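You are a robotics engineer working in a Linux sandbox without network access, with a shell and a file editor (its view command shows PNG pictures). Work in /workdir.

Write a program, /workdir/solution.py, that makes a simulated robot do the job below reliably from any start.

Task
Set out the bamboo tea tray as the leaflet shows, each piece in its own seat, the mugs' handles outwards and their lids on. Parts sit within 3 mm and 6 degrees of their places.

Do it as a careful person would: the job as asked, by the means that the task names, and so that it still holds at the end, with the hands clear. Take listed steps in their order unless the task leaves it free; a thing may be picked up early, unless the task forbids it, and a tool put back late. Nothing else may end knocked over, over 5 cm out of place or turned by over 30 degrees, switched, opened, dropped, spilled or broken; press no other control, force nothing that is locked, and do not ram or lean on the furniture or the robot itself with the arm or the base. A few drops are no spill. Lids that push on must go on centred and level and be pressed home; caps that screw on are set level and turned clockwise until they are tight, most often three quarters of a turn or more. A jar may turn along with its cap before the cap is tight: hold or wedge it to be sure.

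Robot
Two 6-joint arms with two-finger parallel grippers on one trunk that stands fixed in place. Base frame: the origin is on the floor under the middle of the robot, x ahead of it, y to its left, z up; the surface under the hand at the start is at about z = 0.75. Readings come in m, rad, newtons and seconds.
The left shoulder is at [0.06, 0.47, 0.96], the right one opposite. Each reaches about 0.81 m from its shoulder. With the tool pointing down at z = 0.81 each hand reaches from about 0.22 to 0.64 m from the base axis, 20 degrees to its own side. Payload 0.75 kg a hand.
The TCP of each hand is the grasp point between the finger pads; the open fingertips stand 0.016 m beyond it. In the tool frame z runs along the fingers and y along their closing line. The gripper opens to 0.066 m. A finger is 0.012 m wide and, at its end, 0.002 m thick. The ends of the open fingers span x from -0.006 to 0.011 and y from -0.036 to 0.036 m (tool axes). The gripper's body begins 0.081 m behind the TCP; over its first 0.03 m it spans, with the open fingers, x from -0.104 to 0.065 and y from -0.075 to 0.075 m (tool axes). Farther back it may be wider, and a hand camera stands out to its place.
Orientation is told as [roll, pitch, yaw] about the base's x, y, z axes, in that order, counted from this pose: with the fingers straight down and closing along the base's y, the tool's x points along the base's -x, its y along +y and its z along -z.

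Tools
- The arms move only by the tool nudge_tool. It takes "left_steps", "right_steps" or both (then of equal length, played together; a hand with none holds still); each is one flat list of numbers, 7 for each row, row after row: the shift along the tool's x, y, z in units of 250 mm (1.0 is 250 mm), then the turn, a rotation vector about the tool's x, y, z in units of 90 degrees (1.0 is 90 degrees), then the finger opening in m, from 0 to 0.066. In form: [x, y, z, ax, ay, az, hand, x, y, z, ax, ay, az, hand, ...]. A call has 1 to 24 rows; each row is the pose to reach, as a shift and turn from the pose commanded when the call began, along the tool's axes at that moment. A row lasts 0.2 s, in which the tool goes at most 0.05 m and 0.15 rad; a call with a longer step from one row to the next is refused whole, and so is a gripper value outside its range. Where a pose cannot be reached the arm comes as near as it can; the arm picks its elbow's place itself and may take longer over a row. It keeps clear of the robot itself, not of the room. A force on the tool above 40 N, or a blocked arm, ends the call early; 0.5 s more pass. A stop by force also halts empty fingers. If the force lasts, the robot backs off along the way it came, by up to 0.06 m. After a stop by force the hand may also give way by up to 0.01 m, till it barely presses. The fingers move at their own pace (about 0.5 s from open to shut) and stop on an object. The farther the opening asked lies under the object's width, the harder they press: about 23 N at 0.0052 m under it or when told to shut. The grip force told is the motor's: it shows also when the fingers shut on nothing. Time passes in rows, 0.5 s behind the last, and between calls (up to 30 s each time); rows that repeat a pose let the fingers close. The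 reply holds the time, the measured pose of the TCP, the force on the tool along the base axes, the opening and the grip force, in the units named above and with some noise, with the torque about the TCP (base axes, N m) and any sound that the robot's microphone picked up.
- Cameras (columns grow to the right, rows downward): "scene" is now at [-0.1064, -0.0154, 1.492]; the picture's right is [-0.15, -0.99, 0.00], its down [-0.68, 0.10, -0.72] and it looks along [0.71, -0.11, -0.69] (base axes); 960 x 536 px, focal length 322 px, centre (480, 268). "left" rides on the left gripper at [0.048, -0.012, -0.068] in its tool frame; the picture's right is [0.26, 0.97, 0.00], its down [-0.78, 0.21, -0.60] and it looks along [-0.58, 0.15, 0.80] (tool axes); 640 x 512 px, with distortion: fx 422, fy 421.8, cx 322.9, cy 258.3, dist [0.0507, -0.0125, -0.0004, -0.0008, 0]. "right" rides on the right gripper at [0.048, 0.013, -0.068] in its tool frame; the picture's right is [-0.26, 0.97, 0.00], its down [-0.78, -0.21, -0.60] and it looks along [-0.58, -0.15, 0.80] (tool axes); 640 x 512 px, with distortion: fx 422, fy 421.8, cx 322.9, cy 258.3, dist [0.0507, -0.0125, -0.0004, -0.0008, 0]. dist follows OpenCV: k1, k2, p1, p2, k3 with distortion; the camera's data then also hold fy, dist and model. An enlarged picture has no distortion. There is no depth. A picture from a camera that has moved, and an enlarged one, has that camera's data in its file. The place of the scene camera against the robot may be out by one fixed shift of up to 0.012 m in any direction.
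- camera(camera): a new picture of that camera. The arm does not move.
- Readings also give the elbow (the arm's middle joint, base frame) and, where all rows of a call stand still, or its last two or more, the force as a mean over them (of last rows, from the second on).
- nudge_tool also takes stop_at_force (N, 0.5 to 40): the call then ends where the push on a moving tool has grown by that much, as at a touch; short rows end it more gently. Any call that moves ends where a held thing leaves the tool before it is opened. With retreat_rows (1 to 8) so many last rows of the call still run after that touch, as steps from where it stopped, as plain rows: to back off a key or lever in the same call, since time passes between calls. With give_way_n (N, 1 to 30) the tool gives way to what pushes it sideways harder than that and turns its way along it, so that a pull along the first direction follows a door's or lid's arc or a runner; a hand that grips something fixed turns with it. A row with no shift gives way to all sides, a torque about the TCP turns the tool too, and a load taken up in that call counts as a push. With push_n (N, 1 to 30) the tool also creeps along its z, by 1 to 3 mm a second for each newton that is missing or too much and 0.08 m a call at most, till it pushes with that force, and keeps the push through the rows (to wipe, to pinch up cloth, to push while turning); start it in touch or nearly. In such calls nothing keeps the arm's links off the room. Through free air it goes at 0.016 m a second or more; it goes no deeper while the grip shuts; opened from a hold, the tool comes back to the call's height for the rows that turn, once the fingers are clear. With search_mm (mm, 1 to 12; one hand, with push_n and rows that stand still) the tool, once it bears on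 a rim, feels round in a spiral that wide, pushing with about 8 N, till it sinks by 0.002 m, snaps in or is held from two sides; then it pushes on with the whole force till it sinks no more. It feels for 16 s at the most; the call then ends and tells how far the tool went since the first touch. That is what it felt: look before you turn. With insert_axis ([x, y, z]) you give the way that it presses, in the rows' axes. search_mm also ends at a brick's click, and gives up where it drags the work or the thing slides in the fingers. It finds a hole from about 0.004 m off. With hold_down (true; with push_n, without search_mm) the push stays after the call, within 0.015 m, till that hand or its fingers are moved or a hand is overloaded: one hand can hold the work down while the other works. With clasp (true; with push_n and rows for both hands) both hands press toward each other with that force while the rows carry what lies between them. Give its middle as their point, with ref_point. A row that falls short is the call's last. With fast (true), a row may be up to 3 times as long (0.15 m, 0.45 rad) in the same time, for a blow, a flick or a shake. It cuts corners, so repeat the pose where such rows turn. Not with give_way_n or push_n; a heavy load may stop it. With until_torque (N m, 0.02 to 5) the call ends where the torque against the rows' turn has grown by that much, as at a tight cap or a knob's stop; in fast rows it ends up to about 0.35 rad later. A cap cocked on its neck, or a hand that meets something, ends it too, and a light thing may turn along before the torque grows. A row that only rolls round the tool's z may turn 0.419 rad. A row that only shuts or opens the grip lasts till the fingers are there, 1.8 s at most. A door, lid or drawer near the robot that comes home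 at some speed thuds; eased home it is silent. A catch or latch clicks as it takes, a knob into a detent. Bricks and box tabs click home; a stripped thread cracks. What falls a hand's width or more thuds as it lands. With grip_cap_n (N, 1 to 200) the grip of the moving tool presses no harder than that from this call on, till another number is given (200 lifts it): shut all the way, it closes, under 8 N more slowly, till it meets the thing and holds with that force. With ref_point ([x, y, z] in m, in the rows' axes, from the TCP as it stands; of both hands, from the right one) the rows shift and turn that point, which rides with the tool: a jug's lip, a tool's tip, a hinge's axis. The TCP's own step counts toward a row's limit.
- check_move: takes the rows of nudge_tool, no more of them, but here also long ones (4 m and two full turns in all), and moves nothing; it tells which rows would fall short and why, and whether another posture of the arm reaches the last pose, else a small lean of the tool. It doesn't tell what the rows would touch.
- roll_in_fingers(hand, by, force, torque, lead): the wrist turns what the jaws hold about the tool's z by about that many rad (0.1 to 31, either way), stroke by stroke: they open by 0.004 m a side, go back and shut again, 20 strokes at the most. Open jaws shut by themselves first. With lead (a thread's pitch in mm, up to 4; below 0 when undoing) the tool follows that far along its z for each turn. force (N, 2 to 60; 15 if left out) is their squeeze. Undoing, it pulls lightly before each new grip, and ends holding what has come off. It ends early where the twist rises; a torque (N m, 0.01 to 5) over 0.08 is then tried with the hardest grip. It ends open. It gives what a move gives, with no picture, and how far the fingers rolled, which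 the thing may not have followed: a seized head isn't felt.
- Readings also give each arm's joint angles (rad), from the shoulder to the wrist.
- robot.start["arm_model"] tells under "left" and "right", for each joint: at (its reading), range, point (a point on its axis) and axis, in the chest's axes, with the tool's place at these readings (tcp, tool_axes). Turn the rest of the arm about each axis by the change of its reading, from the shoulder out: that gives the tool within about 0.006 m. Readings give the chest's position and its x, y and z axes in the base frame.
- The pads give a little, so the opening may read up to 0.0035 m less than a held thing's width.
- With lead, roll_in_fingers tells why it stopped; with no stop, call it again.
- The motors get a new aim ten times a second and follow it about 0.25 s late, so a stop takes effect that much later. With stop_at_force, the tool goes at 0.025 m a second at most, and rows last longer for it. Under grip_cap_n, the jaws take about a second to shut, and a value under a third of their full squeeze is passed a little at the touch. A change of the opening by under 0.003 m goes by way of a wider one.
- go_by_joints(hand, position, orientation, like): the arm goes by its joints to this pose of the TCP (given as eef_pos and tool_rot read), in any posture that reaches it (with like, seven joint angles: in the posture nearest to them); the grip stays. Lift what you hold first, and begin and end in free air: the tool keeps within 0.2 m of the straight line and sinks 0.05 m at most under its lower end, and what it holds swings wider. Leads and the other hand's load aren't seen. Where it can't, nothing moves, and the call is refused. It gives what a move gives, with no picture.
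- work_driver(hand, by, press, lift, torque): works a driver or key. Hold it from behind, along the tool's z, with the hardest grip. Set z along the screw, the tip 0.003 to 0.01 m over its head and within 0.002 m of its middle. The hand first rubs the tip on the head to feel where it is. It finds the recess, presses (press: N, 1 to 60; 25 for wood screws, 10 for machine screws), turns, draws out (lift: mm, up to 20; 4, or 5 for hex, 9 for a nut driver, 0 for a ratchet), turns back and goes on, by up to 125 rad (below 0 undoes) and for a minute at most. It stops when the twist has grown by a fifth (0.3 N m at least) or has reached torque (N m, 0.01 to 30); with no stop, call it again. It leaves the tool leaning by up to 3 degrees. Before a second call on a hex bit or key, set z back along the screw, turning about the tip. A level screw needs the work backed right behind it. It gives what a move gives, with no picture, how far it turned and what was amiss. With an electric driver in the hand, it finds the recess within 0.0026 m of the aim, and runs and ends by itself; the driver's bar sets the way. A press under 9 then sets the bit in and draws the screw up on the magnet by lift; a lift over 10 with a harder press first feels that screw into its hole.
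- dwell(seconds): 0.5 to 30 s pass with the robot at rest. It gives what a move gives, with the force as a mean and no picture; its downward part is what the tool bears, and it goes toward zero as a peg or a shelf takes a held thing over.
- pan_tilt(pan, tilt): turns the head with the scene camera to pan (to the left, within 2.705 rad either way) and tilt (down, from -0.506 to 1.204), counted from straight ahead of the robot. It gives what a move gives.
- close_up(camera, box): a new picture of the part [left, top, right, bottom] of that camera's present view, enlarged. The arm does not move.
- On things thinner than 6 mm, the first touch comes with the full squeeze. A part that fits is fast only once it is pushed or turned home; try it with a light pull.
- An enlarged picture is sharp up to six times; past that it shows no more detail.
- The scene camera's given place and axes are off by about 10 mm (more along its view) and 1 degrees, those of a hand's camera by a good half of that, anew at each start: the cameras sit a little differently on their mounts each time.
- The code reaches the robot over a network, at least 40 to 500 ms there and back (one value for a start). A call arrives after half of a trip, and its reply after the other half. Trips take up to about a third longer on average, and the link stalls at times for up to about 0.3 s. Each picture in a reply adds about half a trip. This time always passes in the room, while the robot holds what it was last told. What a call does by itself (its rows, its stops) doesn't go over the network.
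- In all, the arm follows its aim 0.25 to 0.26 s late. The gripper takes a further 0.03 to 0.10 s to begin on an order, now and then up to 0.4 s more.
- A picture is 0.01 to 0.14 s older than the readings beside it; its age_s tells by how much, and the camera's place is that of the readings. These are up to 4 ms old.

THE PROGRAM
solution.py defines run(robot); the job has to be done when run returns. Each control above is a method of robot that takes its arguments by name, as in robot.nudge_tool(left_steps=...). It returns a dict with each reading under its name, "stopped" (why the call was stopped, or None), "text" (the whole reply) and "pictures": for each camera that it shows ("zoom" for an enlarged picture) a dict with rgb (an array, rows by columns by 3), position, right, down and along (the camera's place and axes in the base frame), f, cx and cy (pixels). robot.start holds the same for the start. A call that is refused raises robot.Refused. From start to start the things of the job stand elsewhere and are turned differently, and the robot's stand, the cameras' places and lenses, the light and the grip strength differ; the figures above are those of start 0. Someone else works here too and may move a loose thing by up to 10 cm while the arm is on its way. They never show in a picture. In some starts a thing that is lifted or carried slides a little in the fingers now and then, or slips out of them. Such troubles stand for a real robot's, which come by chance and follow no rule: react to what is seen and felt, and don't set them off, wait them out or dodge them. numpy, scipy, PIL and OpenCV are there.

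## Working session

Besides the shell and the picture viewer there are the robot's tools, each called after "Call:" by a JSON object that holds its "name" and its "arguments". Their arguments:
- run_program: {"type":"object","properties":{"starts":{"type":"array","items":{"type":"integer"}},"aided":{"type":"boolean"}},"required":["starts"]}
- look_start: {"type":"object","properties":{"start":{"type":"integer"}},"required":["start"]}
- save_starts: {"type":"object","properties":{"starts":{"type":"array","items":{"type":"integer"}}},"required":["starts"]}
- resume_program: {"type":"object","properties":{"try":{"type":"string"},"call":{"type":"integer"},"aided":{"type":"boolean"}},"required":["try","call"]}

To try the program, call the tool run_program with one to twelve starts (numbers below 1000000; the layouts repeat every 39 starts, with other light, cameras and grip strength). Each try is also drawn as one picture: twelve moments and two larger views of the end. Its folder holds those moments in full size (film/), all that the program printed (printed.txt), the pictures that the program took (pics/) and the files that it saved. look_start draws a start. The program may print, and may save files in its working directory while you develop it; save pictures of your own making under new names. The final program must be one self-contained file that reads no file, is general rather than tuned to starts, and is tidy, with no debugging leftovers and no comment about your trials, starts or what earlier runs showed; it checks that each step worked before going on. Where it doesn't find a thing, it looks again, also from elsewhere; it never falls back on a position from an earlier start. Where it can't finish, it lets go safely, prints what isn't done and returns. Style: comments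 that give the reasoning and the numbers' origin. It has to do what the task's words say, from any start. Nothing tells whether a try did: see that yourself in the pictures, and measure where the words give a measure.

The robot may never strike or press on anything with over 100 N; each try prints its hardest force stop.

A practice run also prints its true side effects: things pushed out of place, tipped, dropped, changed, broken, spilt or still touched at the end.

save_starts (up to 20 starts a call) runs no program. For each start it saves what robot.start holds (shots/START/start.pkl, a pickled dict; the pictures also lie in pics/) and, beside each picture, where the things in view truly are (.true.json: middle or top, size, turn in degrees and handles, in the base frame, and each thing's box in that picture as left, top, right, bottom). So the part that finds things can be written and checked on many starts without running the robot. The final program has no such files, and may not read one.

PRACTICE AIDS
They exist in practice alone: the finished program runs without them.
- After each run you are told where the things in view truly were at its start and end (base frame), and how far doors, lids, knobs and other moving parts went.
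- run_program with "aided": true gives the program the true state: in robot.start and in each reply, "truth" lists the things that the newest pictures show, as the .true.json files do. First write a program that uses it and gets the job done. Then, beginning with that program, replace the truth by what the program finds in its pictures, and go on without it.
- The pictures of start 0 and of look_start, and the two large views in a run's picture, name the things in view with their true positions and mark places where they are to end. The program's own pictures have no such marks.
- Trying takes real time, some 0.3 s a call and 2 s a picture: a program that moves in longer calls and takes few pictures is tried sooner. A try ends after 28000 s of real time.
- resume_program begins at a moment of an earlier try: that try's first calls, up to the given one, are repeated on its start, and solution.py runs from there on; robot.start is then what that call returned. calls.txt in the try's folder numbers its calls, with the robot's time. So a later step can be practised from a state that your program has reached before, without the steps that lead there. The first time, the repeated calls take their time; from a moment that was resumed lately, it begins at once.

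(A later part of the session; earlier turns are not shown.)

```bash
cd /workdir && cat src/g_search.py
```

```text
# --------------------------------------------------------------------------
# Finding things whose place is not known.  Colour tells where to try, outlines
# of the ways a thing can lie are slid over these spots, and the best are fitted.
# --------------------------------------------------------------------------

# Each paint's two hue numbers and their scatter, measured inside fitted outlines.
# The first three are the backdrop, by which a camera's colour cast is judged.
HUES = {COUNTER: (0.26, 0.06, 0.06, 0.025), BAMBOO: (0.49, 0.11, 0.08, 0.03),
        FELT: (-0.28, 0.06, 0.05, 0.025), WOOD: (0.60, -0.035, 0.2, 0.04),
        CHINA: (0.02, 0.03, 0.10, 0.025), FOIL: (-0.66, 0.03, 0.12, 0.04),
        RED: (0.74, -0.32, 0.18, 0.08), YELLOW: (0.92, 0.35, 0.15, 0.07),
        GREEN: (-0.05, 0.46, 0.12, 0.10)}
# Leans in degrees, each with the number of directions to try it in: upright,
# then lying or propped on a mat's edge, then propped on anything.
LEANS = ([(0, 1)], [(0, 1), (16, 6)], [(32, 9), (50, 12)])


@functools.cache
def stances(kind, stage):
    """The orientations to try for a thing at a stage of the search."""
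    if kind.is_board:
        return [turn(a * Z) for a in np.arange(-30, 31, 3) * DEG]
    step = min(13 * MM / kind.mesh.radius, 20 * DEG) * (1.5 if stage == 2 else 1.0)
    yaws = np.linspace(0, 2 * np.pi, 2 * round(np.pi / step), endpoint=False)
    found = {}
    for rest, (lean, count) in itertools.product(kind.rests[:1 if stage == 0 else 9], LEANS[stage]):
        for way, yaw in itertools.product(np.arange(count) * 2 * np.pi / count, yaws):
            rot = turn(lean * DEG * (turn(way * Z) @ X)) @ turn(yaw * Z) @ upright_turn(rest)
            if kind.spins == 0 or kind.twins:
                key = 4 * rot[:, 2]
            elif kind.name in ("spoon", "organiser"):  # a long thing's roll hardly shows
                key = np.concatenate([rest, 7 * rot[:, kind.spins - 1]])
            else:
                key = 4 * np.concatenate([np.outer(axis, axis).ravel() for axis in rot.T])
            found.setdefault(tuple(np.round(key, 0) + 0.0), rot)
    return list(found.values())


def silhouette(view, bodies):
    """The pixels that some bodies cover."""
    mask = np.zeros(view.size[::-1], np.uint8)
    for body in bodies:
        points, triangles = apply(body.pose, body.mesh.points), body.mesh.triangles
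        corners = np.round(view.pixels(points).clip(-9e3, 9e3)).astype(np.int32)[triangles]
        shown = (view.local(points)[triangles, 2].min(axis=1) > 0.003) & np.all(
            (corners.max(axis=1) >= 0) & (corners.min(axis=1) < view.size), axis=1)
        for triangle in corners[shown]:
            cv2.fillConvexPoly(mask, triangle, 1)
    return mask


def widened(mask, pixels):
    return cv2.dilate(mask, np.ones((2 * pixels + 1,) * 2, np.uint8))


class Search:
    """One picture, made ready for looking for things in it."""

    WAYS = 8  # directions of edges

    def __init__(self, view, scene):
        self.view, self.scene = view, scene
        light, hue = brightness_and_hue(log_colour(cv2.GaussianBlur(view.soft, (0, 0), 0.5)))
        grid = np.moveaxis(np.indices(view.size // 4), 0, -1).swapaxes(0, 1) * 4 + 1.5
        foot, top = (view.on_level(grid, TABLE_Z + z) for z in (0, 70 * MM))
        area = scene.on_counter(foot) | scene.on_counter(top) & (foot[..., 0] > top[..., 0] - 0.1)
        area &= view.rays(grid) @ view.pose[2, :3] < 0
        self.free = cv2.resize(area.astype(np.uint8), view.size, interpolation=cv2.INTER_NEAREST) > 0
        self.cover([body for body in scene.bodies() if body not in scene.boards])
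        self.explained = np.zeros(self.free.shape, np.uint8)
        for board in scene.boards:
            if board.known:
                u, v = np.round(Edges(view, board, [], 2.0, 3000).pixels).astype(int).T
                self.explained[v, u] = 1
        self.explained = widened(self.explained, 2)
        hue = (hue - self.colour_cast(hue[self.free][::7])).astype(np.float32)
        near = np.array([1 / (1 + ((hue[..., 0] - a) / wide) ** 2 / 3
                              + ((hue[..., 1] - b) / narrow) ** 2 / 3) ** 4
                         for a, b, wide, narrow in HUES.values()])
        self.paints = dict(zip(HUES, (near / (near.sum(axis=0) + 0.005)).astype(np.float16)))
        layers = np.dstack([light, 1.6 * hue]).astype(np.float32)
        dx, dy = (cv2.Sobel(layers, cv2.CV_32F, k, 1 - k) / 4 for k in (1, 0))
        steps = np.array([np.sum((float(np.cos(a)) * dx + float(np.sin(a)) * dy) ** 2, axis=-1)
                          for a in np.arange(self.WAYS) * np.pi / self.WAYS])
        strongest = steps.max(axis=0) + 1e-9
        self.steps = (255 * (steps / strongest) ** 4 * strongest / (strongest + 0.07 ** 2)).astype(np.uint8)

    @staticmethod
    def colour_cast(hues):
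        """The least shift that brings the most pixels onto the backdrop's hues."""
        counts = np.histogram2d(*hues.T, bins=(200, 100), range=((-1, 1), (-0.5, 0.5)))[0]
        counts = np.sqrt(cv2.GaussianBlur(counts, (0, 0), 1.5, sigmaY=3) / max(len(hues), 1))
        i, j = np.mgrid[-22:23, -12:13]
        score = sum(counts[i + round(100 * a) + 100, j + round(100 * b) + 50]
                    for a, b, _, _ in list(HUES.values())[:3]) * np.exp(-(i ** 2 + j ** 2) / 900)
        return (np.array([i.flat[score.argmax()], j.flat[score.argmax()]]) + 0.5) / 100

    def cover(self, bodies):
        self.free &= widened(silhouette(self.view, bodies), 1) == 0

    def paint_of(self, colours):
        return sum(self.paints[colour].astype(np.float32) for colour in colours) * self.free

    def painted(self, kind, pose):
        """How much more of a thing's colour there is inside its outline than just outside."""
        inside = silhouette(self.view, [Body(kind.mesh, pose)])
        around = (widened(inside, 5) > widened(inside, 2)) & self.free
        paint, shown = self.paint_of(kind.colours), (inside > 0) & self.free
        return (paint[shown].sum() / max(shown.sum(), 0.3 * inside.sum(), 1)
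                - paint[around].sum() / max(around.sum(), 1))

    def spots(self, kind, most):
        """Pixels about which there is much of a thing's colour, each with its promise."""
        view = self.view
        scale = view.focal / np.linalg.norm(view.on_level(view.centre, TABLE_Z + kind.mesh.middle[2])
                                            - view.pose[:3, 3])
        shrink = max(1.0, scale * kind.girth / 6)
        reach = scale * kind.mesh.radius / shrink
        for colour in kind.colours:
            paint = cv2.resize(self.paint_of([colour]), None, fx=1 / shrink, fy=1 / shrink,
                               interpolation=cv2.INTER_AREA)
            # Colour that goes on far beyond the thing's size belongs to something larger.
            paint = (cv2.GaussianBlur(paint, (0, 0), 0.25 * scale * kind.girth / shrink)
                     - (not kind.is_board) * cv2.GaussianBlur(paint, (0, 0), reach))
            for _ in range(most):
                _, top, _, at = cv2.minMaxLoc(paint)
                if top < 0.13:
                    break
                cv2.circle(paint, at, round(reach), 0, -1)
                pixel = np.minimum((np.array(at) + 0.5) * shrink, view.size - 1)
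                whole = view.inside(pixel, 0.7 * reach * shrink)
                yield top * (1.0 if whole else 0.5) * (1.0 if colour == kind.colours[0] else 0.6), pixel

    def resting(self, kind, rot, pixel):
        """The pose in which a thing lies on what is under it, with its middle at a pixel."""
        middle = rot @ kind.mesh.middle
        height = TABLE_Z + middle[2] - (kind.skin @ rot[2]).min()
        height -= self.scene.gap(kind, pose_of(rot, self.view.on_level(pixel, height) - middle))
        return pose_of(rot, self.view.on_level(pixel, height) - middle)

    def guesses(self, kind, spot, stage):
        """The best few poses about a spot, by how their outlines and colour suit the picture."""
        view = self.view
        level = self.resting(kind, np.eye(3), spot)
        radius = view.focal * kind.mesh.radius / view.local(apply(level, kind.mesh.middle))[2]
        pitch, half = max(radius / 22, 1.0), 56  # a window about the spot, one cell per pitch
        width = 2 * half + 1
        warp = np.column_stack([pitch * np.eye(2), spot - half * pitch])

        def window(image):
            cut = cv2.warpAffine(image, warp, (width, width),
                                 flags=cv2.INTER_NEAREST | cv2.WARP_INVERSE_MAP)
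            return cv2.GaussianBlur(cut.astype(np.float32), (0, 0), 0.8)

        def cells(points):
            return (np.round((view.pixels(points) - spot) / pitch).clip(-35, 35).astype(int)
                    + half) @ [1, width]

        steps = np.ravel([window(widened(step, round(pitch / 2))) for step in self.steps]) / 255
        paint = window(self.paint_of(kind.colours)).ravel()
        shifts = np.array([(u, v) for u in range(-20, 21) for v in range(-20, 21)
                           if u * u + v * v < 400 and (u + v) % 2 == 0])
        moves, inner, scored = shifts @ [1, width], kind.skin[::len(kind.skin) // 30], []
        for rot in stances(kind, stage):
            middle = rot @ kind.mesh.middle
            height = level[2, 3] + middle[2] - (kind.skin @ rot[2]).min()
            pose = pose_of(rot, view.on_level(spot, height) - middle)
            points, normals = outline_points(view, Body(kind.mesh, pose), 2.0, 70)
            if len(points) > 10:
                ways = np.round(np.arctan2(normals[:, 1], normals[:, 0]) * self.WAYS / np.pi)
                edge = cells(points) + ways.astype(int) % self.WAYS * width ** 2
                score = (steps[edge[:, None] + moves].mean(axis=0)
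                         + 0.5 * paint[cells(apply(pose, inner))[:, None] + moves].mean(axis=0))
                scored.append((score.max(), rot, spot + pitch * shifts[score.argmax()]))
        scored.sort(key=lambda entry: -entry[0])
        chosen = [(rot, pixel) for _, rot, pixel in scored if rot[2, 2] > 0.9][:1]
        for _, rot, pixel in scored:
            if len(chosen) < 2 + 2 * stage and all(kind.apart(rot, r) > 25 * DEG for r, _ in chosen):
                chosen.append((rot, pixel))
        return [self.resting(kind, rot, pixel) for rot, pixel in chosen]

    def tried(self, kind, pose, prior):
        """A fit, with a merit that also asks for the right colour and for room to lie there."""
        link = np.linalg.solve(twist_map(pose), self.view.camera.sway())
        if not self.scene.tray.known:  # till then the camera's own place is in doubt too
            prior = prior + link @ self.scene.belief.cov @ link.T
        fit = Fit(self.view, kind.mesh, pose, prior, self.scene.bodies())
        fit.view, fit.merit = self.view, 0.0
        if fit.support > 0.3 and self.scene.has_room(kind, fit.pose):
            u, v = np.round(fit.pixels).clip(0, self.view.size - 1).astype(int).T
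            fresh = 1 - np.average(self.explained[v, u], weights=fit.confirmed)
            whole = self.view.inside(self.view.pixels(apply(fit.pose, kind.skin))).mean()
            fit.merit = fit.support * np.prod(np.clip(
                [self.painted(kind, fit.pose) / kind.plain, 0.55 + fit.count / fit.total,
                 1.4 * fresh, 0.1 + whole + 0.4 * kind.is_board], 0, 1))
        return fit

    def best(self, kind, spot, stage):
        """The fit about a spot that explains the most of the picture's edges."""
        prior = spreads(7 * DEG, 3 * MM, kind.mesh.middle)
        if kind.is_board:
            prior = spreads([0.005, 0.005, 0.04], [8 * MM, 8 * MM, 2 * MM])
        elif stage == 0:
            prior = spreads(np.array([1.5, 1.5, 7]) * DEG, np.array([3, 3, 1.5]) * MM, kind.mesh.middle)
        fits = [self.tried(kind, pose, prior) for pose in self.guesses(kind, spot, stage)]
        best = max(fits, key=Fit.evidence, default=None)
        if best and best.merit > 0.45:
            fits += [self.tried(kind, best.pose @ twin, prior) for twin in kind.twins]
        return max(fits, key=Fit.evidence, default=None)
```

```bash
cd /workdir && cat src/l_eyes.py && cat tmp/t24.py
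```

```text
# --------------------------------------------------------------------------
# Looking with the scene camera.
# --------------------------------------------------------------------------

# Focal lengths in pixels of enlarged scene pictures; the last is the sharpest there is.
WHOLE, TILE, FINE = 700, 1200, 1900


class Eyes:
    """Takes pictures and keeps the scene up to date."""

    def __init__(self, robot, scene):
        self.robot, self.scene, self.wide = robot, scene, None

    def open(self):
        """Points the head at the counter, where it then stays, and finds the tray."""
        scene = self.scene
        for pan, tilt in ((0, 0.85), (0.25, 0.75), (-0.25, 0.75)):
            self.robot.pan_tilt(pan=pan, tilt=tilt)
            picture = self.robot.camera(camera="scene")["pictures"]["scene"]
            scene.camera.put(told_pose(picture), spreads(1.2 * DEG, [8 * MM, 8 * MM, 12 * MM]))
            self.wide, scene.home = View(picture, scene.camera), None
            for _, pixel in list(Search(self.wide, scene).spots(scene.tray.kind, 2)):
                scene.home = self.wide.on_level(pixel, TABLE_Z + TRAY_TOP * MM)
                scene.search([self.zoom(scene.home, TILE)], [scene.tray])
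                if scene.tray.known:
                    scene.home = scene.tray.pose[:3, 3].copy()
                    return
        raise Trouble("the tray was not found")

    def zoom(self, point, focal):
        box = self.wide.box_about(point, focal)
        return View(self.robot.close_up(camera="scene", box=box)["pictures"]["zoom"], self.scene.camera)

    def tiles(self, x):
        """Three pictures across the counter, so far beyond the tray's first place."""
        return [self.zoom(self.scene.home + [x, y, 0.03], TILE) for y in (0, 0.38, -0.38)]

    def survey(self):
        """Checks all things against pictures of the counter and looks for the missing.

        Seated pieces show too little from here to be given up; the hands look at those.
        A doubtful find is looked for anew, and kept as a lead if nothing better turns up.
        """
        scene, views, leads = self.scene, self.tiles(-0.02), []
        for things in (scene.boards, scene.pieces):
            for view in views:
                scene.observe(view)
            for thing in things:
                if thing.known and thing.parent is None:
                    thing.known = not thing.misses and (thing.merit >= SURE or thing.kind.is_board)
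                    if not thing.misses:
                        leads.append(thing)
            scene.search(views, things)
            scene.tray.known = True
        if not all(piece.known for piece in scene.pieces):  # those pictures cut off the counter's front edge
            views = self.tiles(-0.17)
            for view in views:
                scene.observe(view)
            scene.search(views, scene.pieces)
        for thing in leads:
            thing.known = thing.known or scene.has_room(thing.kind, thing.pose)
        if not any(arm.held for arm in scene.arms):  # else an arm hides part of the counter
            self.wide = View(self.robot.camera(camera="scene")["pictures"]["scene"], scene.camera)
            scene.chart(self.wide)

    def glance(self):
        """Tells from one picture whether the loose things that the arms leave in sight are in place."""
        view = self.zoom(self.scene.home + [-0.02, 0, 0.03], WHOLE)
        arms = widened(silhouette(view, [body for arm in self.scene.arms for body in arm.veils()]), 12)
        for thing in self.scene.things():
            hidden = view.sample(view.pixels(apply(thing.pose, thing.kind.skin))[None], arms).mean()
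            if thing.parent is None and hidden < 0.2 and self.scene.follow(view, thing) is False:
                if thing.misses and not self.scene.follow(self.zoom(thing.middle, TILE), thing):
                    return False
        return True

    def check(self, arm, piece, closely=True, watcher=None):
        """Looks at a piece from a hand, from the other if it watches, and from the head.

        Tells whether it is as thought, or None if no camera has it in sight.
        """
        scene, foot = self.scene, piece.pose[:3, 3] + 10 * MM * Z
        verdicts, views = [], []
        for camera in filter(None, (arm, watcher)):
            views.append(camera.view(None if camera is arm else foot))
            verdicts.append(scene.observe(views[-1]).get(piece))
        if closely or not any(verdicts):
            views.append(self.zoom(foot, FINE))
            verdicts.append(scene.observe(views[-1]).get(piece))
        if any(verdicts) or False not in verdicts:
            return any(verdicts) or None
        return arm.held is piece and any(scene.refind_held(view, piece) for view in views)
exec(open('/workdir/exp/state.py').read())
np.set_printoptions(precision=2)
cc=Search.colour_cast; C=[]
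def f(h): r=cc(h); C.append(r); return r
Search.colour_cast=staticmethod(f)
for p in sorted(glob.glob('/workdir/runs/023_*/pics/005_scene.png')):
    sc=Scene(); d=load(p); sc.camera.put(told_pose(d),spreads(1.2*DEG,8*MM)); v=View(d,sc.camera); C.clear()
    s=Search(v,sc); sp=[(round(a,2),v.on_level(b,0.77)[:2]) for a,b in s.spots(sc.tray.kind,4)]
    light,hue=brightness_and_hue(log_colour(cv2.GaussianBlur(v.soft,(0,0),0.5)))
    run=p.split('/')[-3]
    for z in ('006','007','008'):
        try: Search(View(load(p.replace('005_scene',z+'_zoom')),sc.camera),sc)
        except FileNotFoundError: pass
    print(run,*C,'plate',np.median(hue[440:520,400:560].reshape(-1,2),axis=0),*sp)
    if '46' in run:
        for n,(a,b) in dict(tray=(265,490),counter=(320,450),felt=(300,390),wall=(150,100)).items(): print('   ',n,np.median(hue[a-4:a+4,b-6:b+6].reshape(-1,2),axis=0),np.median(light[a-4:a+4,b-6:b+6]))
```

```bash
cd /workdir && cat src/d_view.py | sed -n 1,140p; cat src/f_belief.py
```

```text
# --------------------------------------------------------------------------
# Pictures: what the models should look like, and where their edges really are.
# --------------------------------------------------------------------------

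def told_pose(picture):
    """A camera's pose as told; the columns are the picture's right, down and along."""
    axes = np.column_stack([picture["right"], picture["down"], picture["along"]])
    return pose_of(Rotation.from_matrix(axes).as_matrix(), picture["position"])


class View:
    """An undistorted picture, and the camera whose estimated pose goes with it."""

    def __init__(self, picture, camera):
        self.camera = camera
        self.focal = float(picture["f"])
        self.centre = np.array([picture["cx"], picture["cy"]], float)
        rgb = np.ascontiguousarray(picture["rgb"])
        self.size = np.array(rgb.shape[1::-1])
        if picture.get("dist") is not None:
            lens = np.array([[self.focal, 0, self.centre[0]],
                             [0, picture.get("fy", self.focal), self.centre[1]], [0, 0, 1]])
            ideal = lens.copy()
            ideal[1, 1] = self.focal
            maps = cv2.initUndistortRectifyMap(lens, np.array(picture["dist"], float), None, ideal,
                                               rgb.shape[1::-1], cv2.CV_32FC2)
            rgb = cv2.remap(rgb, *maps, cv2.INTER_LINEAR, borderMode=cv2.BORDER_REPLICATE)
        else:
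            self.centre -= 0.5  # told from the picture's corner; used from the first pixel's middle
        self.rgb = rgb
        self.soft = cv2.GaussianBlur(rgb.astype(np.float32), (0, 0), 0.7)

    @property
    def pose(self):
        return self.camera.pose

    def local(self, points):
        pose = self.pose
        return (points - pose[:3, 3]) @ pose[:3, :3]

    def pixels(self, points):
        local = self.local(points)
        return self.centre + self.focal * local[..., :2] / np.maximum(local[..., 2:], 1e-4)

    def rays(self, pixels):
        """The directions through pixels in the camera's axes, of depth one."""
        flat = (pixels - self.centre) / self.focal
        return np.concatenate([flat, np.ones(flat.shape[:-1] + (1,))], axis=-1)

    def on_level(self, pixels, z):
        rays = self.rays(np.asarray(pixels, float)) @ self.pose[:3, :3].T
        return self.pose[:3, 3] + rays * (z - self.pose[2, 3]) / rays[..., 2:]

    def inside(self, pixels, border=0.0):
        return np.all((pixels >= border) & (pixels <= self.size - 1 - border), axis=-1)

    def box_about(self, point, focal):
        """The part of the picture about a point that, enlarged, has that focal length."""
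        half = self.size / 2 * self.focal / focal
        middle = np.clip(self.pixels(point) + 0.5, half, self.size - half)
        return [round(float(edge)) for edge in (*middle - half, *middle + half)]

    def sample(self, pixels, image=None):
        """Colours at an (n, m, 2) array of places."""
        return cv2.remap(self.soft if image is None else image, pixels.astype(np.float32), None,
                         cv2.INTER_LINEAR, borderMode=cv2.BORDER_REPLICATE)


class Sight:
    """The faces that a view has in front of it around some pixels, ready for casting rays."""

    def __init__(self, view, bodies, pixels):
        self.view = view
        low, high = pixels.min(axis=0, initial=1e9) - 2, pixels.max(axis=0, initial=-1e9) + 2
        corners, owners, colours = [np.zeros((0, 3, 3))], [np.zeros(0, int)], [np.zeros((0, 3))]
        back = inv(view.pose)
        for index, body in enumerate(bodies):
            mesh, relative = body.mesh, back @ body.pose
            bounds = apply(relative, mesh.bounds)
            if bounds[:, 2].max() < 0:
                continue
            if bounds[:, 2].min() > 0.002:
                flat = view.centre + view.focal * bounds[:, :2] / bounds[:, 2:]
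                if np.any(flat.min(axis=0) > high) or np.any(flat.max(axis=0) < low):
                    continue
            local = apply(relative, mesh.points)[mesh.triangles]
            facing = np.sum(mesh.normals @ relative[:3, :3].T * local[:, 0], axis=1) < 0
            facing &= local[:, :, 2].max(axis=1) > 0.004
            corners.append(local[facing])
            owners.append(np.full(facing.sum(), index))
            # The light comes from above: upright faces show about 0.6 of a level one.
            lit = 0.6 + 0.4 * np.maximum(mesh.normals[facing] @ body.pose[2, :3], -0.3)
            colours.append(mesh.colours[facing] * lit[:, None])
        self.corners, self.owners = np.vstack(corners), np.concatenate(owners)
        self.colours = np.vstack(colours)
        depth = self.corners[:, :, 2:]
        flat = view.centre + view.focal * self.corners[:, :, :2] / np.maximum(depth, 1e-4)
        near = depth.min(axis=1) < 0.002
        self.low = np.where(near, -1e9, flat.min(axis=1)).astype(np.float32)
        self.high = np.where(near, 1e9, flat.max(axis=1)).astype(np.float32)

    def cast(self, pixels):
        """Depth, owner (-1 for none) and expected colour of what each pixel shows."""
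        depth = np.full(len(pixels), np.inf)
        owner = np.full(len(pixels), -1)
        colour = np.tile(np.array(COUNTER, float), (len(pixels), 1))
        flat = pixels.astype(np.float32)
        pairs = [np.zeros((2, 0), int)]
        for part in np.array_split(np.argsort(flat[:, 0]), len(flat) // 150 + 1):
            if not len(part):
                continue
            faces = np.flatnonzero(np.all((self.low <= flat[part].max(axis=0))
                                          & (self.high >= flat[part].min(axis=0)), axis=1))
            u, v = flat[part, :1], flat[part, 1:]
            low, high = self.low[faces], self.high[faces]
            i, j = np.nonzero((u >= low[:, 0]) & (u <= high[:, 0])
                              & (v >= low[:, 1]) & (v <= high[:, 1]))
            pairs.append(np.array([part[i], faces[j]]))
        ray, face = np.hstack(pairs)
        way = self.view.rays(pixels)[ray]
        a, b, c = np.moveaxis(self.corners[face], 1, 0)
        bc = np.cross(b, c)
        parts = [np.einsum("ij,ij->i", way, side) for side in (bc, np.cross(c, a), np.cross(a, b))]
        hit = (parts[0] <= 0) & (parts[1] <= 0) & (parts[2] <= 0) & (sum(parts) < 0)
        far = np.einsum("ij,ij->i", a, bc)[hit] / sum(parts)[hit]
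        order = np.argsort(-far)
        order = order[far[order] > 0.004]
        ray, face = ray[hit][order], face[hit][order]
        depth[ray], owner[ray], colour[ray] = far[order], self.owners[face], self.colours[face]
        return depth, owner, colour


def outline_points(view, body, spacing, most):
    """Points along a body's creases and outlines, with their normals in the picture."""
    mesh = body.mesh
    eye = apply(inv(body.pose), view.pose[:3, 3])
    facing = np.sum(mesh.normals * (eye - mesh.points[mesh.triangles[:, 0]]), axis=1) > 0
    first, second = facing[mesh.edge_faces].T
    ends = apply(body.pose, mesh.points[mesh.edges[(first != second) | (mesh.creased & first)]])
    ends = ends[view.local(ends)[:, :, 2].min(axis=1) > 0.012]


# --------------------------------------------------------------------------
# The estimate.  The hands lie degrees and millimetres from where they are read
# and the seats leave less than a millimetre, so one Kalman filter holds all
# that is uncertain: the arms' errors, the cameras' mounts and every pose.
# Each picture measures the things in it relative to its camera.
# --------------------------------------------------------------------------

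def spreads(turns, shifts, about=np.zeros(3)):
    """The covariance of a pose that may turn about a point and shift by so much."""
    carry = np.eye(6)
    carry[3:, :3] = skew(about)
    sizes = np.concatenate([np.broadcast_to(turns, 3), np.broadcast_to(shifts, 3)])
    return carry * sizes ** 2 @ carry.T


class Belief:
    SIZE = 210  # 2 arms of 24 numbers; 3 cameras, 3 boards and 20 pieces of 6

    def __init__(self):
        self.cov = np.zeros((self.SIZE, self.SIZE))
        self.nodes, self.used = [], 0

    def claim(self, node, count):
        self.nodes.append(node)
        self.used += count
        return slice(self.used - count, self.used)

    def reset(self, columns, cov):
        self.cov[columns] = self.cov[:, columns] = 0
        self.cov[columns, columns] = cov

    @staticmethod
    def link(camera, frame):
        """How a frame moves against a camera, along its own axes, as the estimate changes."""
        return np.linalg.solve(twist_map(frame.pose), frame.sway() - camera.sway())

    def doubt(self, camera, frame):
        link = self.link(camera, frame)
        return link @ self.cov @ link.T

    def absorb(self, camera, frame, fit, floor):
        """Takes in a fit; floor is the error that no number of edge points averages out."""
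        seen = inv(camera.pose) @ fit.pose
        temper = np.linalg.inv(np.eye(6) + fit.info @ floor)
        info, pull = temper @ fit.info, temper @ fit.pull
        total = np.zeros(self.SIZE)
        for attempt in range(4):
            link = self.link(camera, frame)
            miss = six_of(inv(frame.pose) @ camera.pose @ seen) + link @ total
            carried = self.cov @ link.T
            gain = carried @ np.linalg.inv(np.eye(6) + info @ link @ carried)
            step = gain @ (info @ miss + pull) - total
            total += step
            settled = attempt == 3 or np.abs(step).max() < 0.002
            if settled:
                self.cov -= gain @ info @ carried.T
                self.cov = (self.cov + self.cov.T) / 2
            for node in self.nodes:
                node.correct(step[node.columns])
            if settled:
                return


class Frame:
    """An uncertain pose that may ride on another."""

    def __init__(self, belief):
        self.belief, self.columns = belief, belief.claim(self, 6)
        self.parent, self.local = None, np.eye(4)

    @property
    def pose(self):
        return self.local if self.parent is None else self.parent.pose @ self.local

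    def put(self, pose, cov, parent=None, beside=None):
        """Sets the pose, known to cov against the parent or else against the frame it was found beside."""
        self.parent = parent
        self.local = pose.copy() if parent is None else inv(parent.pose) @ pose
        self.belief.reset(self.columns, cov)
        if beside is not None and parent is None:
            link, whole = np.linalg.solve(twist_map(pose), beside.sway()), self.belief.cov
            whole[self.columns] += link @ whole
            whole[:, self.columns] += whole @ link.T

    def loosen(self, cov):
        self.belief.cov[self.columns, self.columns] += cov

    def sway(self):
        """The twist of the frame for a change of each number of the estimate."""
        sway = np.zeros((6, Belief.SIZE)) if self.parent is None else self.parent.sway()
        sway[:, self.columns] += twist_map(self.pose)
        return sway

    def correct(self, step):
        """Moves the frame.  Its doubt stays put in space, lest a common shift seem measured."""
        if step.any():
            self.local = self.local @ small_pose(step)
            back, cov = twist_map(inv(small_pose(step))), self.belief.cov
            cov[self.columns] = back @ cov[self.columns]
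            cov[:, self.columns] = cov[:, self.columns] @ back.T


class Thing(Frame):
    """A board or a piece.  It is `known` while pictures confirm its estimated pose."""

    veil = False

    def __init__(self, belief, kind):
        super().__init__(belief)
        self.kind, self.mesh, self.name = kind, kind.mesh, kind.name
        self.known = False
        self.merit = 0.0  # of the best fit by which it was told from other things
        self.misses = 0  # pictures in a row that should have shown it and did not
        self.lodged = False  # down in its seat, which leaves it little play
        self.oriented = False  # its print or its handle has been seen, so no other turn would fit
        self.toppled = False  # by a single picture, which may mistake how it lies
        self.handled = False  # a hand has held it
        self.tried_grips = []  # since it was last set down as planned

    @property
    def middle(self):
        return apply(self.pose, self.mesh.middle)

    def slack(self, turns, shifts):
        return spreads(turns, shifts, self.mesh.middle)

    def nudge(self, mm):
        """The covariance of a push by about so many mm.

        Held, a thing slides along the pads and swivels about their closing line.  Level or
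        seated, it mostly slides over its ground; propped up, it may move in any way.
        """
        size = mm * MM
        angle = size / max(self.mesh.radius, 30 * MM)
        if isinstance(self.parent, Linkage):
            frame, turns, shifts = self.parent.pose @ pose_of(pos=PAD), (0.35, 1, 0.35), (0.7, 0.15, 0.7)
        else:
            level = max(rest @ self.pose[2, :3] for rest in self.kind.rests) > np.cos(6 * DEG)
            rise = 0.02 if self.kind.is_board else 0.2 if level or self.lodged else 1
            frame, turns, shifts = pose_of(pos=self.middle), (rise, rise, 1), (1, 1, rise)
        link = twist_map(inv(self.pose) @ frame)
        return link @ spreads(angle * np.array(turns), size * np.array(shifts)) @ link.T

    def put(self, pose, cov, parent=None, beside=None):
        super().put(pose, cov, parent, beside)
        self.known, self.misses, self.lodged = True, 0, False

    def forget(self):
        self.put(self.pose, self.nudge(3.0))
        self.known = self.oriented = False


class Linkage:
    """Where a hand truly is, given its joints' readings.

    Each joint has an offset and gives under the torque on it, the shoulder is mounted a
    little off, and a rest ("play") changes as the arm moves.  The spreads are those that
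    came out of fitting this model to pictures of the tray from many postures.
    """

    OFFSET = np.array([1.2, 0.6, 0.6, 3.0, 1.8, 2.2]) * DEG
    GIVE = np.full(6, 0.005)  # rad per N m
    PLAY = np.array([0.9, 1.0, 1.2, 2.0, 2.0, 2.0]) * 1e-3
    MOUNT = np.repeat([0.003, 1.5 * MM], 3)

    def __init__(self, belief, side, joints):
        self.belief, self.side, self.columns = belief, side, belief.claim(self, 24)
        belief.reset(self.columns,
                     np.diag(np.concatenate([self.OFFSET, self.GIVE, self.PLAY, self.MOUNT]) ** 2))
        self.errors = np.zeros((4, 6))
        self.joints, self.load = joints, 0.0
        self.correct(np.zeros(24))

    def at(self, joints):
        """The true pose at these readings, with the joints' axes, places and torques."""
        offset, give, play, mount = self.errors
        torques = weight_torques(*chain(self.side, joints), self.load)
        pose, axes, places = chain(self.side, joints + offset + give * torques + play)
        foot = pose_of(pos=SHOULDER[self.side])
        return foot @ small_pose(mount) @ inv(foot) @ pose, axes, places, torques

    def readings_for(self, pose):
        """The readings at which the hand truly has a pose, and the reach to spare."""
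        offset, give, play, mount = self.errors
        foot = pose_of(pos=SHOULDER[self.side])
        angles, spare = joints_for(self.side, foot @ inv(small_pose(mount)) @ inv(foot) @ pose)
        joints = angles - offset - play
        return joints - give * weight_torques(*chain(self.side, joints), self.load), spare

    def correct(self, step):
        self.errors += step.reshape(4, 6)
        self.pose, self.axes, self.places, self.torques = self.at(self.joints)

    def sway(self):
        sway = np.zeros((6, Belief.SIZE))
        twists = joint_twists(self.axes, self.places)
        sway[:, self.columns] = np.hstack([twists, twists * self.torques, twists,
                                           twist_map(pose_of(pos=SHOULDER[self.side]))])
        return sway

    def note(self, joints):
        """Takes a new reading; the play is forgotten the more, the farther the arm went."""
        travel = np.abs(joints - self.joints).max()
        kept = np.exp(-travel / 0.25 - min(travel / 0.1, 0.05))
        play = slice(self.columns.start + 12, self.columns.start + 18)
        cov = self.belief.cov
        cov[play] *= kept
        cov[:, play] *= kept
        cov[play, play] += np.diag((1 - kept ** 2) * self.PLAY ** 2)
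        self.errors[2] *= kept
        self.joints = joints
        self.correct(np.zeros(24))
```

```bash
cd /workdir && cat src/m_moves.py src/n_carry.py
```

```text
# --------------------------------------------------------------------------
# Getting about with the arms, and looking with their cameras.
# --------------------------------------------------------------------------

# Out of the scene camera's sight of the counter, and clear of the wall beside it.
PARKED = {side: pose_of(FINGERS_DOWN, [0.24, 1.04 * SHOULDER[side][1], 1.13]) for side in SIDES}


def hoisted(arm, pose, height):
    """Joint readings from a pose straight up to a height, drawn in and tipped where the arm must."""
    rise, path = max(height - pose[2, 3], 0), []
    for lift in np.linspace(0, rise, int(np.ceil(rise / 0.09)) + 1):
        wrist = pose[:3, 3] + lift * Z - WRIST_TO_TCP * pose[:3, 2] - SHOULDER[arm.side]
        # With the elbow straight, the joints' friction reads as a force that stops the move.
        span = ARM_SPAN - min(3 * MM + 0.2 * lift, 25 * MM)
        over = np.linalg.norm(wrist[:2]) - np.sqrt(span ** 2 - wrist[2] ** 2)
        inward = max(over, 0) * unit(wrist * [1, 1, 0])
        path.append(arm.linkage.readings_for(shifted(pose, lift * Z - inward))[0])
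    return list(np.clip(np.unwrap(path, axis=0), *JOINT_RANGE))


class Moves:
    APART = 0.3  # in y, of an idle hand from the middle and from a working one; each spans 0.11 m

    def __init__(self, robot, scene, rng):
        self.robot, self.scene, self.rng = robot, scene, rng
        self.arms = {arm.side: arm for arm in scene.arms}

    def travel(self, arm, pose):
        """Goes up, across and down, as low as is safe, so that what slips does not fall far."""
        terrain = Terrain(self.scene, [arm.held])
        points = hand_points(arm.side, round(max(arm.opening, arm.width), 2))
        if arm.held:
            points = np.vstack([points, apply(inv(arm.pose) @ arm.held.pose, arm.held.kind.skin)])
        tried = []
        for height in np.arange(0.8, 1.08, 0.02):
            up, down = (hoisted(arm, end, height) for end in (arm.pose, pose))
            across = np.linspace(up[-1], down[-1], int(np.abs(down[-1] - up[-1]).max() / 0.04) + 2)
            tools = np.array([arm.linkage.at(joints)[0] for joints in across])
            tried.append((terrain.headroom(tools, points)[:, 4].min(), up[1:] + down[::-1]))
            if tried[-1][0] > 15 * MM:
                break
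        path = max(tried, key=lambda entry: entry[0])[1]
        arm.move(path, Arm.TRAVEL)
        # It arrives within 9 mm, unless the robot has cut a row short and thereby moved the aim.
        if np.linalg.norm(arm.miss(arm.linkage.at(path[-1])[0])) > 12 * MM:
            arm.hop()
        if arm.held:
            arm.held.loosen(arm.held.nudge(0.4))

    @staticmethod
    def is_parked(arm):
        return np.linalg.norm(arm.miss(PARKED[arm.side])) < 0.06

    def park(self, arm):
        if not self.is_parked(arm):
            self.travel(arm, PARKED[arm.side])
            self.resync(arm)

    def make_way_for(self, arm, point):
        """Parks the other hand, unless it watches from its own side and far from a point."""
        other = self.arms[other_side(arm.side)]
        aside = np.sign(SHOULDER[other.side][1]) * (other.pose[1, 3] - np.array([0, point[1]]))
        if np.any(aside < self.APART):
            self.park(other)

    def resync(self, arm):
        """Rows count from an aim that is never told; a move by joints makes it known again."""
        joints = joints_for(arm.side, PARKED[arm.side])[0]
        for lift in (0, 0.03, -0.03):
            with contextlib.suppress(self.robot.Refused):
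                return arm.jump(joints - [0, lift, 0, 0, 0, 0])

    def aimed_at(self, arm, point, ranges):
        """Random tool poses that have a point at these distances beyond and between the fingertips."""
        bearing, lean, roll = self.rng.uniform([-np.pi, 0, -np.pi], [np.pi, 0.8, np.pi],
                                               (len(ranges), 3)).T
        tools = np.tile(np.eye(4), (len(ranges), 1, 1))
        tools[:, :3, :3] = about(2, bearing) @ about(1, lean) @ FINGERS_DOWN @ about(2, roll)
        sights = apply(arm.mount, np.outer(ranges, [0, -0.12, 1]))
        return shifted(tools, point - np.einsum("nij,nj->ni", tools[:, :3, :3], sights))

    def vantage(self, point, arms):
        """Takes an empty hand to where its camera has a point before it, and returns the view."""
        count, terrain, found = 600, Terrain(self.scene), []
        for arm in (arm for arm in arms if not arm.held):
            tools = self.aimed_at(arm, point, np.full(count, 0.24))
            cost = effort(arm.side, tools) + self.rng.uniform(0, 0.7, count) + 0.5 * self.is_parked(arm)
            for index in np.argsort(cost)[:min(np.isfinite(cost).sum(), 40)]:
                if terrain.headroom(tools[index, None], hand_points(arm.side, WIDE_OPEN))[0, 4] > 30 * MM:
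                    found.append((cost[index], arm, tools[index]))
                    break
        if not found:
            return None
        _, arm, tool = min(found, key=lambda entry: entry[0])
        self.park(self.arms[other_side(arm.side)])
        arm.opening = WIDE_OPEN
        self.travel(arm, tool)
        return arm.view()

    def post_watcher(self, worker, tool, points):
        """Takes the idle hand to where it sees some points while the worker's is at a tool pose.

        A hand's own fingers hide the foot of what they hold, and its arm hides it from the head.
        """
        arm, middle = self.arms[other_side(worker.side)], points.mean(axis=0)
        tools = self.aimed_at(arm, middle, self.rng.uniform(0.25, 0.8, 6000))
        aside = np.sign(SHOULDER[arm.side][1]) * (tools[:, 1, 3, None] - [0, middle[1]])
        tools = tools[np.all(aside > self.APART + 0.02, axis=1) & (tools[:, 0, 3] > 0.25)]
        pixel = arm.wide.pixels(middle)
        if np.all(np.abs(pixel - arm.wide.centre - [0, -60]) < [60, 110]) and not self.is_parked(arm):
            tools = np.vstack([arm.pose[None], tools])
        eyes = spread_over(tools, arm.mount[None, :3, 3])[:, 0]
        cost = (0.5 * effort(arm.side, tools) + 2 * np.linalg.norm(eyes - middle, axis=1)
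                + np.minimum(10 * np.linalg.norm(tools[:, :3, 3] - arm.pose[:3, 3], axis=1), 0.5))
        terrain, solids = Terrain(self.scene, [worker.held]), hand_solids(worker.side, worker.width)
        chosen = np.argsort(cost)[:min(np.isfinite(cost).sum(), 80)]
        room = terrain.headroom(tools[chosen], hand_points(arm.side, WIDE_OPEN))[:, 4]
        chosen = chosen[room > 30 * MM]
        for index in chosen:
            rays = points + np.arange(6, 260, 6)[:, None, None] * MM * unit(eyes[index] - points)
            barred = ((rays[..., 2] < terrain.levels[terrain.cells(rays), 0])
                      | (distances(solids, apply(inv(tool), rays.reshape(-1, 3))) < 0).reshape(len(rays), -1))
            cost[index] += 4 * barred.any(axis=0).mean()
        if not len(chosen):
            return None
        best = tools[chosen[np.argmin(cost[chosen])]]
        if not np.array_equal(best, arm.pose):
            arm.opening = WIDE_OPEN
            self.travel(arm, best)
        return arm

    def calibrate(self, arm):
        """Learns how a hand and its camera truly lie, from the fingers and the boards in its view."""
        toward, views = np.sign(SHOULDER[arm.side][1]), []
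        for x, y in ((-0.03, 0.06), (-0.05, 0.0), (0.02, 0.1), (0.0, 0.3), (-0.1, 0.33)):
            view = self.vantage(self.scene.home + [x, toward * y, 0.02], [arm])
            if view:
                views.append(view)
                self.scene.observe(view)
        if views:
            self.scene.follow_fingers(views, arm)

    def look_for(self, piece):
        """Whether any of a few looks from other sides finds a piece where it is thought to be."""
        views = (self.vantage(piece.middle, self.scene.arms) for _ in range(3))
        return any(view and self.scene.observe(view).get(piece) for view in views)

    def seek_in(self, seat, piece):
        """Whether a lost piece is in a seat or stuck on its way in, where no search would find it."""
        for _ in range(2):
            view = self.vantage(apply(seat.pose(), piece.mesh.middle), self.scene.arms)
            if view:
                self.scene.observe(view)
                poses = [shifted(seat.pose(), height * Z) for height in np.arange(0, seat.depth + MM, 5 * MM)]
                if self.scene.find_among(view, piece, poses, piece.slack(4 * DEG, 3 * MM), seat.carrier()):
                    return True
        return False

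    def examine(self, piece):
        """Looks at a piece from close by; at a toppled one from three sides, to tell its top from its foot."""
        upward = np.zeros(3)
        for look in range(3):
            view = piece.known and (piece.toppled or not look) and self.vantage(piece.middle, self.scene.arms)
            if view:
                self.scene.observe(view)
                if self.scene.refind(view, piece) and piece.toppled:
                    favoured, upended = self.scene.weigh_ends(view, piece)
                    upward += favoured
                    if upward @ piece.pose[:3, 2] < -0.04:  # like outlines score within 0.02 of each other
                        piece.put(upended, piece.slack(4 * DEG, 2 * MM), beside=view.camera)
                        piece.oriented = False
                        self.scene.follow(view, piece)
        piece.toppled = False

    def hunt(self, wanted):
        """Looks from close by at some pieces, and over the whole counter for those not surely found."""
        for piece in wanted:
            self.examine(piece)
        for spot in itertools.product((-0.04, 0.11, -0.18), (0.3, 0.45, 0.15, 0, -0.15, -0.3, -0.45)):
            unsure = [piece for piece in wanted if not piece.known or piece.merit < SURE]
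            view = unsure and self.vantage(self.scene.home + [*self.rng.normal(spot, 0.02), 0], self.scene.arms)
            if view:
                self.scene.observe(view)
                leads = [piece for piece in unsure if piece.known]
                for piece in leads:
                    piece.known = False
                self.scene.search([view], unsure, max([0.6] + [piece.merit for piece in leads]))
                for piece in unsure:
                    if piece.known:  # at a picture's edge, a sliver of something else can pass for it
                        piece.merit = 0.0
                        self.examine(piece)
                    else:
                        piece.known = piece in leads
        for piece in wanted:  # nothing on the counter looks more like it
            piece.merit, piece.known = SURE, piece.known and piece.misses < 2


# --------------------------------------------------------------------------
# Handling one piece.
# --------------------------------------------------------------------------

class Rethink(Exception):
    """Nothing is amiss, but a closer look has outdated the plan."""


class Carry:
    HOVER = 22 * MM  # over a piece or a rim, before a look has refined the estimate

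    def __init__(self, moves, eyes, route):
        self.moves, self.eyes, self.scene = moves, eyes, eyes.scene
        self.piece, self.seat, self.watcher = route.piece, route.seat, None
        self.inside = False  # whether the piece may be between its seat's walls

    def run(self, leg):
        """Picks the piece up and sets it down; a grip that turns out otherwise gets a new route."""
        if not self.moves.arms[leg.side].held:
            self.pick(leg)
        for _ in range(6):
            try:
                if leg.taker:
                    self.pass_over(leg)
                    leg = leg.taker
                return self.put_down(leg)
            except Rethink:
                leg = Route(self.scene, self.piece, self.seat, self.moves.rng).first_leg()
                if not leg:
                    break
        raise Trouble(f"the {self.piece.name} cannot be set down as it is held")

    def way_out(self, pose, tool, width):
        """The direction in which open fingers leave the piece: out of a hollow, else upward."""
        if width < 7 * MM and self.piece.name in ("mug", "organiser"):
            return pose[:3, 2]
        return unit(Z - tool[2, 1] * tool[:3, 1])

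    def above(self, pose, tool, width):
        """Two tool poses on the way to a grip: clear of the piece's top, and just short of it."""
        near = shifted(tool, 16 * MM * self.way_out(pose, tool, width))
        top = apply(pose, self.piece.kind.skin)[:, 2].max()
        return shifted(near, max(top + self.HOVER - apply(near, PAD)[2], 8 * MM) * Z), near

    def gripped_now(self, leg):
        """The pose in which a leg's grip will hold the piece, by the latest estimate."""
        now = self.piece.kind.aligned(self.piece.pose, leg.origin)
        if np.linalg.norm(now[:3, 3] - leg.origin[:3, 3]) > 8 * MM or turn_angle(now, leg.origin) > 0.2:
            raise Rethink
        return now @ inv(leg.origin) @ leg.gripped

    def close_on(self, arm, leg, pose):
        """Shuts the fingers and checks by their width that they hold the piece."""
        piece = self.piece
        arm.set_fingers(0)
        if not max(leg.width - 6 * MM, 0.2 * MM) < arm.width < leg.width + 3 * MM:
            piece.misses += 1
            piece.loosen(piece.slack(4 * DEG, 4 * MM))
            raise Trouble(f"the {arm.side} hand missed the {piece.name}")
        arm.held, arm.held_width, arm.linkage.load = piece, arm.width, piece.kind.mass
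        piece.handled, piece.toppled = True, False
        across = arm.pose[:3, 1]  # the pads have centred it between them
        piece.put(shifted(pose, -across * (across @ arm.miss(pose @ leg.grip))),
                  piece.slack(1 * DEG, 0.3 * MM), arm.linkage)
        piece.loosen(piece.nudge(1.6))

    def pick(self, leg):
        arm, piece = self.moves.arms[leg.side], self.piece
        piece.tried_grips.append(leg.grip)
        self.moves.make_way_for(arm, piece.middle)
        arm.opening = leg.first_opening
        self.moves.travel(arm, self.above(leg.gripped, leg.gripped @ leg.grip, leg.width)[0])
        if not self.eyes.glance():
            raise Trouble("something has been moved")
        view = arm.view()
        if self.scene.observe(view).get(piece) is not None and not self.scene.refind(view, piece):
            raise Trouble(f"the {piece.name} is not where it was")
        if self.seat.holds(piece):
            raise Rethink
        pose = self.gripped_now(leg)
        hover, near = self.above(pose, pose @ leg.grip, leg.width)
        arm.glide([hover, near], Arm.APPROACH)
        try:
            if self.eyes.check(arm, piece, closely=False) is False:
                raise Trouble(f"the {piece.name} is not where it was")
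            pose = self.gripped_now(leg)
        except Rethink:
            arm.glide([hover], Arm.APPROACH)
            raise
        tool = pose @ leg.grip
        arm.reach_in(self.above(pose, tool, leg.width)[1], tool)
        fast = self.scene.is_held_fast(piece)
        self.close_on(arm, leg, pose)
        arm.glide([shifted(arm.pose, (36 if fast else 20) * MM * Z)], 2 * Arm.CREEP, free=False)

    def grip_now(self, arm, leg):
        """The tool's pose in the held piece's frame, by the latest estimate."""
        return inv(self.piece.kind.aligned(self.piece.pose, arm.pose @ inv(leg.grip))) @ arm.pose

    def check_grip(self, arm, leg):
        """A route's margins cover a grip that is off by a few degrees and millimetres."""
        if self.eyes.check(arm, self.piece, True, self.watcher) is False:
            raise Trouble(f"the {self.piece.name} is not in the {arm.side} hand as thought")
        grip = self.grip_now(arm, leg)
        if (turn_angle(grip, leg.grip) > 5 * DEG
                or np.linalg.norm(apply(grip, PAD) - apply(leg.grip, PAD)) > 3 * MM):
            tool = self.tool_at(arm, leg, leg.drop)[None]
            if leg.taker or np.isinf(effort(arm.side, tool, self.seat.depth + 15 * MM)
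                                     + Terrain(self.scene, [self.piece]).crowding(arm.side, tool, leg.opening)):
                raise Rethink

    def pass_over(self, leg):
        take = leg.taker
        giver, taker = self.moves.arms[leg.side], self.moves.arms[take.side]
        self.watcher = None
        self.moves.make_way_for(giver, leg.target[:3, 3])
        self.moves.travel(giver, leg.target @ leg.grip)
        self.check_grip(giver, leg)
        giver.glide([leg.target @ self.grip_now(giver, leg)], Arm.APPROACH)
        taker.opening = take.opening
        self.piece.tried_grips.append(take.grip)
        try:
            for back in (0.1, 0.035, 0.015, 0):
                tool = self.gripped_now(take) @ take.grip @ pose_of(pos=-back * Z)
                if back == 0.1:
                    self.moves.travel(taker, tool)
                    continue
                taker.glide([tool], Arm.APPROACH if back else Arm.CREEP * 2)
                giver.view()
                if back:
                    self.eyes.check(taker, self.piece, closely=back > 0.02)
            taker.settle(tool, 1 * MM)
            self.close_on(taker, take, self.gripped_now(take))
        except (Trouble, Rethink):
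            self.withdraw(taker, take)
            raise Rethink from None
        self.withdraw(giver, leg)

    def withdraw(self, arm, leg):
        """Takes one hand away from a piece that the other holds."""
        arm.let_go(leg.opening + 4 * MM)
        if not self.moves.is_parked(arm):
            arm.glide([arm.pose @ pose_of(pos=-0.06 * Z)], Arm.APPROACH)
            self.moves.park(arm)

    def target(self, leg):
        return self.seat.kind.aligned(self.seat.pose(), leg.target) if leg.seated else leg.target

    def tool_at(self, arm, leg, height, aside=0.0):
        """Where the hand has to be for the piece to be so high over its target.

        Between a seat's walls little of it shows, and a turn would lever the seat up.  So
        there a look may shift it by 1.5 mm and turn it by 1.5 degrees at most.
        """
        pose, grip = shifted(self.target(leg), height * Z + aside), self.grip_now(arm, leg)
        if self.inside:
            now = arm.pose @ inv(grip)
            way = pose[:3, 3] - now[:3, 3]
            excess = max(np.linalg.norm(way[:2]) / (1.5 * MM), turn_angle(now, pose) / (1.5 * DEG), 1)
            pose = between(shifted(now, way[2] * Z), pose, 1 / excess)
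        return pose @ grip

    def height(self, leg):
        """How high the piece's foot is over its target; a caught, tilted one counts by its high end."""
        skin = self.piece.kind.skin
        rise = (skin[skin[:, 2] < 0.5 * MM] @ self.piece.pose[2, :3]).max()
        return self.piece.pose[2, 3] - self.target(leg)[2, 3] + max(rise - 1.2 * MM, 0)

    def stroke(self, arm, leg, goal, aside=0.0):
        """Lowers the piece to a height, and looks how far it has come; else the hand's place tells."""
        arm.glide([self.tool_at(arm, leg, goal, aside)], Arm.CREEP, free=False)
        self.inside = self.piece.lodged = True
        self.piece.loosen(self.piece.nudge(0.5))
        self.seat.carrier().loosen(self.seat.carrier().nudge(0.3))
        self.eyes.check(arm, self.piece, False, self.watcher)
        return self.height(leg)

    def descend(self, arm, leg, rim, aside):
        """Lowers the piece past a rim, and on for as long as it follows; returns its height."""
        goal, needed, home = rim - 4 * MM, rim - 2.2 * MM, leg.drop + 2 * MM
        while True:
            height = self.stroke(arm, leg, goal if goal > home else leg.drop, aside)
            if not home < height < needed:
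                break
            goal, needed, aside = height - 11 * MM, height - min(5 * MM, 0.3 * (height - leg.drop)), 0.0
        if home < height < min(home + 2.5 * MM, rim - 1.5 * MM):  # the joints' friction leaves as much
            height = self.stroke(arm, leg, leg.drop - 2 * MM)
        return height

    def insert(self, arm, leg):
        """Lowers the piece into its seat in short strokes, each checked by a look.

        The hand scatters by half a millimetre, about as much as the tightest seats allow.
        A stroke that a rim stops presses with a few newtons only, and is tried anew, aimed against
        the way it drifted.  After the third the aim spirals outward, in case the estimate is off.
        """
        seat, piece = self.seat, self.piece
        rim, height, drift = seat.depth, seat.depth, np.zeros(3)
        for attempt in range(20):
            aside = 0.3 * MM * np.sqrt(max(attempt - 2, 0)) * turn(2.4 * attempt * Z)[0] - drift
            if attempt:
                arm.glide([shifted(arm.pose, max(rim + 6 * MM - height, 0) * Z)], 1.5 * Arm.CREEP, free=False)
                self.inside = piece.lodged = rim < seat.depth
            arm.glide([self.tool_at(arm, leg, rim + 4 * MM, aside)], 1.5 * Arm.CREEP, free=not self.inside)
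            if attempt % 6 == 5:
                self.check_grip(arm, leg)
            else:
                self.eyes.check(arm, piece, attempt % 3 == 0, self.watcher)
            arm.settle(self.tool_at(arm, leg, rim + 3 * MM, aside), seat.slack,
                       apply(inv(arm.pose), piece.pose[:3, 3]), 2 if self.inside else 4)
            height = self.descend(arm, leg, rim, aside)
            # Far out, the arm's sag eats up the last millimetres; well within the rim it may drop these.
            if height <= leg.drop + np.clip(seat.depth - 3.5 * MM, 2 * MM, min(2 + 0.4 * attempt, 4) * MM):
                return
            if height > seat.depth - 2.2 * MM:  # it met the rim after 0.6 of the stroke
                strayed = (piece.pose - self.target(leg))[:3, 3] - aside
                drift = (drift + 0.6 * np.clip(strayed * [1, 1, 0], -2.5 * MM, 2.5 * MM)) / 2
            # A piece that is stopped farther down is tried from there, and every third time from the top.
            rim = height if height < seat.depth - 8 * MM and attempt % 3 != 1 else seat.depth
        raise Trouble(f"the {piece.name} does not go into its seat")

    def put_down(self, leg):
        """Lowers the piece into its seat or onto a spot, and draws the open hand clear."""
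        arm, piece = self.moves.arms[leg.side], self.piece
        carrier, depth = (self.seat.carrier(), self.seat.depth) if leg.seated else (None, 0.0)
        self.moves.make_way_for(arm, leg.target[:3, 3])
        self.moves.travel(arm, self.tool_at(arm, leg, depth + self.HOVER))
        self.watcher = None
        if leg.seated:
            lower = piece.kind.skin[piece.kind.skin[:, 2] < 14 * MM]
            self.watcher = self.moves.post_watcher(
                arm, self.tool_at(arm, leg, depth),
                apply(shifted(leg.target, (depth + 2 * MM) * Z), lower[::len(lower) // 16 + 1]))
        self.check_grip(arm, leg)
        if not leg.seated:
            arm.glide([self.tool_at(arm, leg, height) for height in (8 * MM, 0)], Arm.CREEP, free=False)
        elif carrier.misses > 1:
            raise Trouble(f"the {carrier.name} is not where it was")
        else:
            self.insert(arm, leg)
        pose = shifted(piece.pose, (self.target(leg)[2, 3] - piece.pose[2, 3]) * Z)
        arm.let_go(leg.opening)
        piece.put(pose, piece.slack(2 * DEG, np.array([1.2, 1.2, 1.2 + 0.3 * leg.drop / MM]) * MM),
                  carrier, arm.linkage)
        arm.glide(self.above(pose, arm.pose, leg.width)[::-1], Arm.APPROACH, free=False)
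        if self.eyes.check(arm, piece, True, self.watcher) is False and not self.moves.look_for(piece):
            piece.forget()
            raise Trouble(f"the {piece.name} did not stay where it was put")
        if not leg.seated:
            piece.tried_grips.clear()
```

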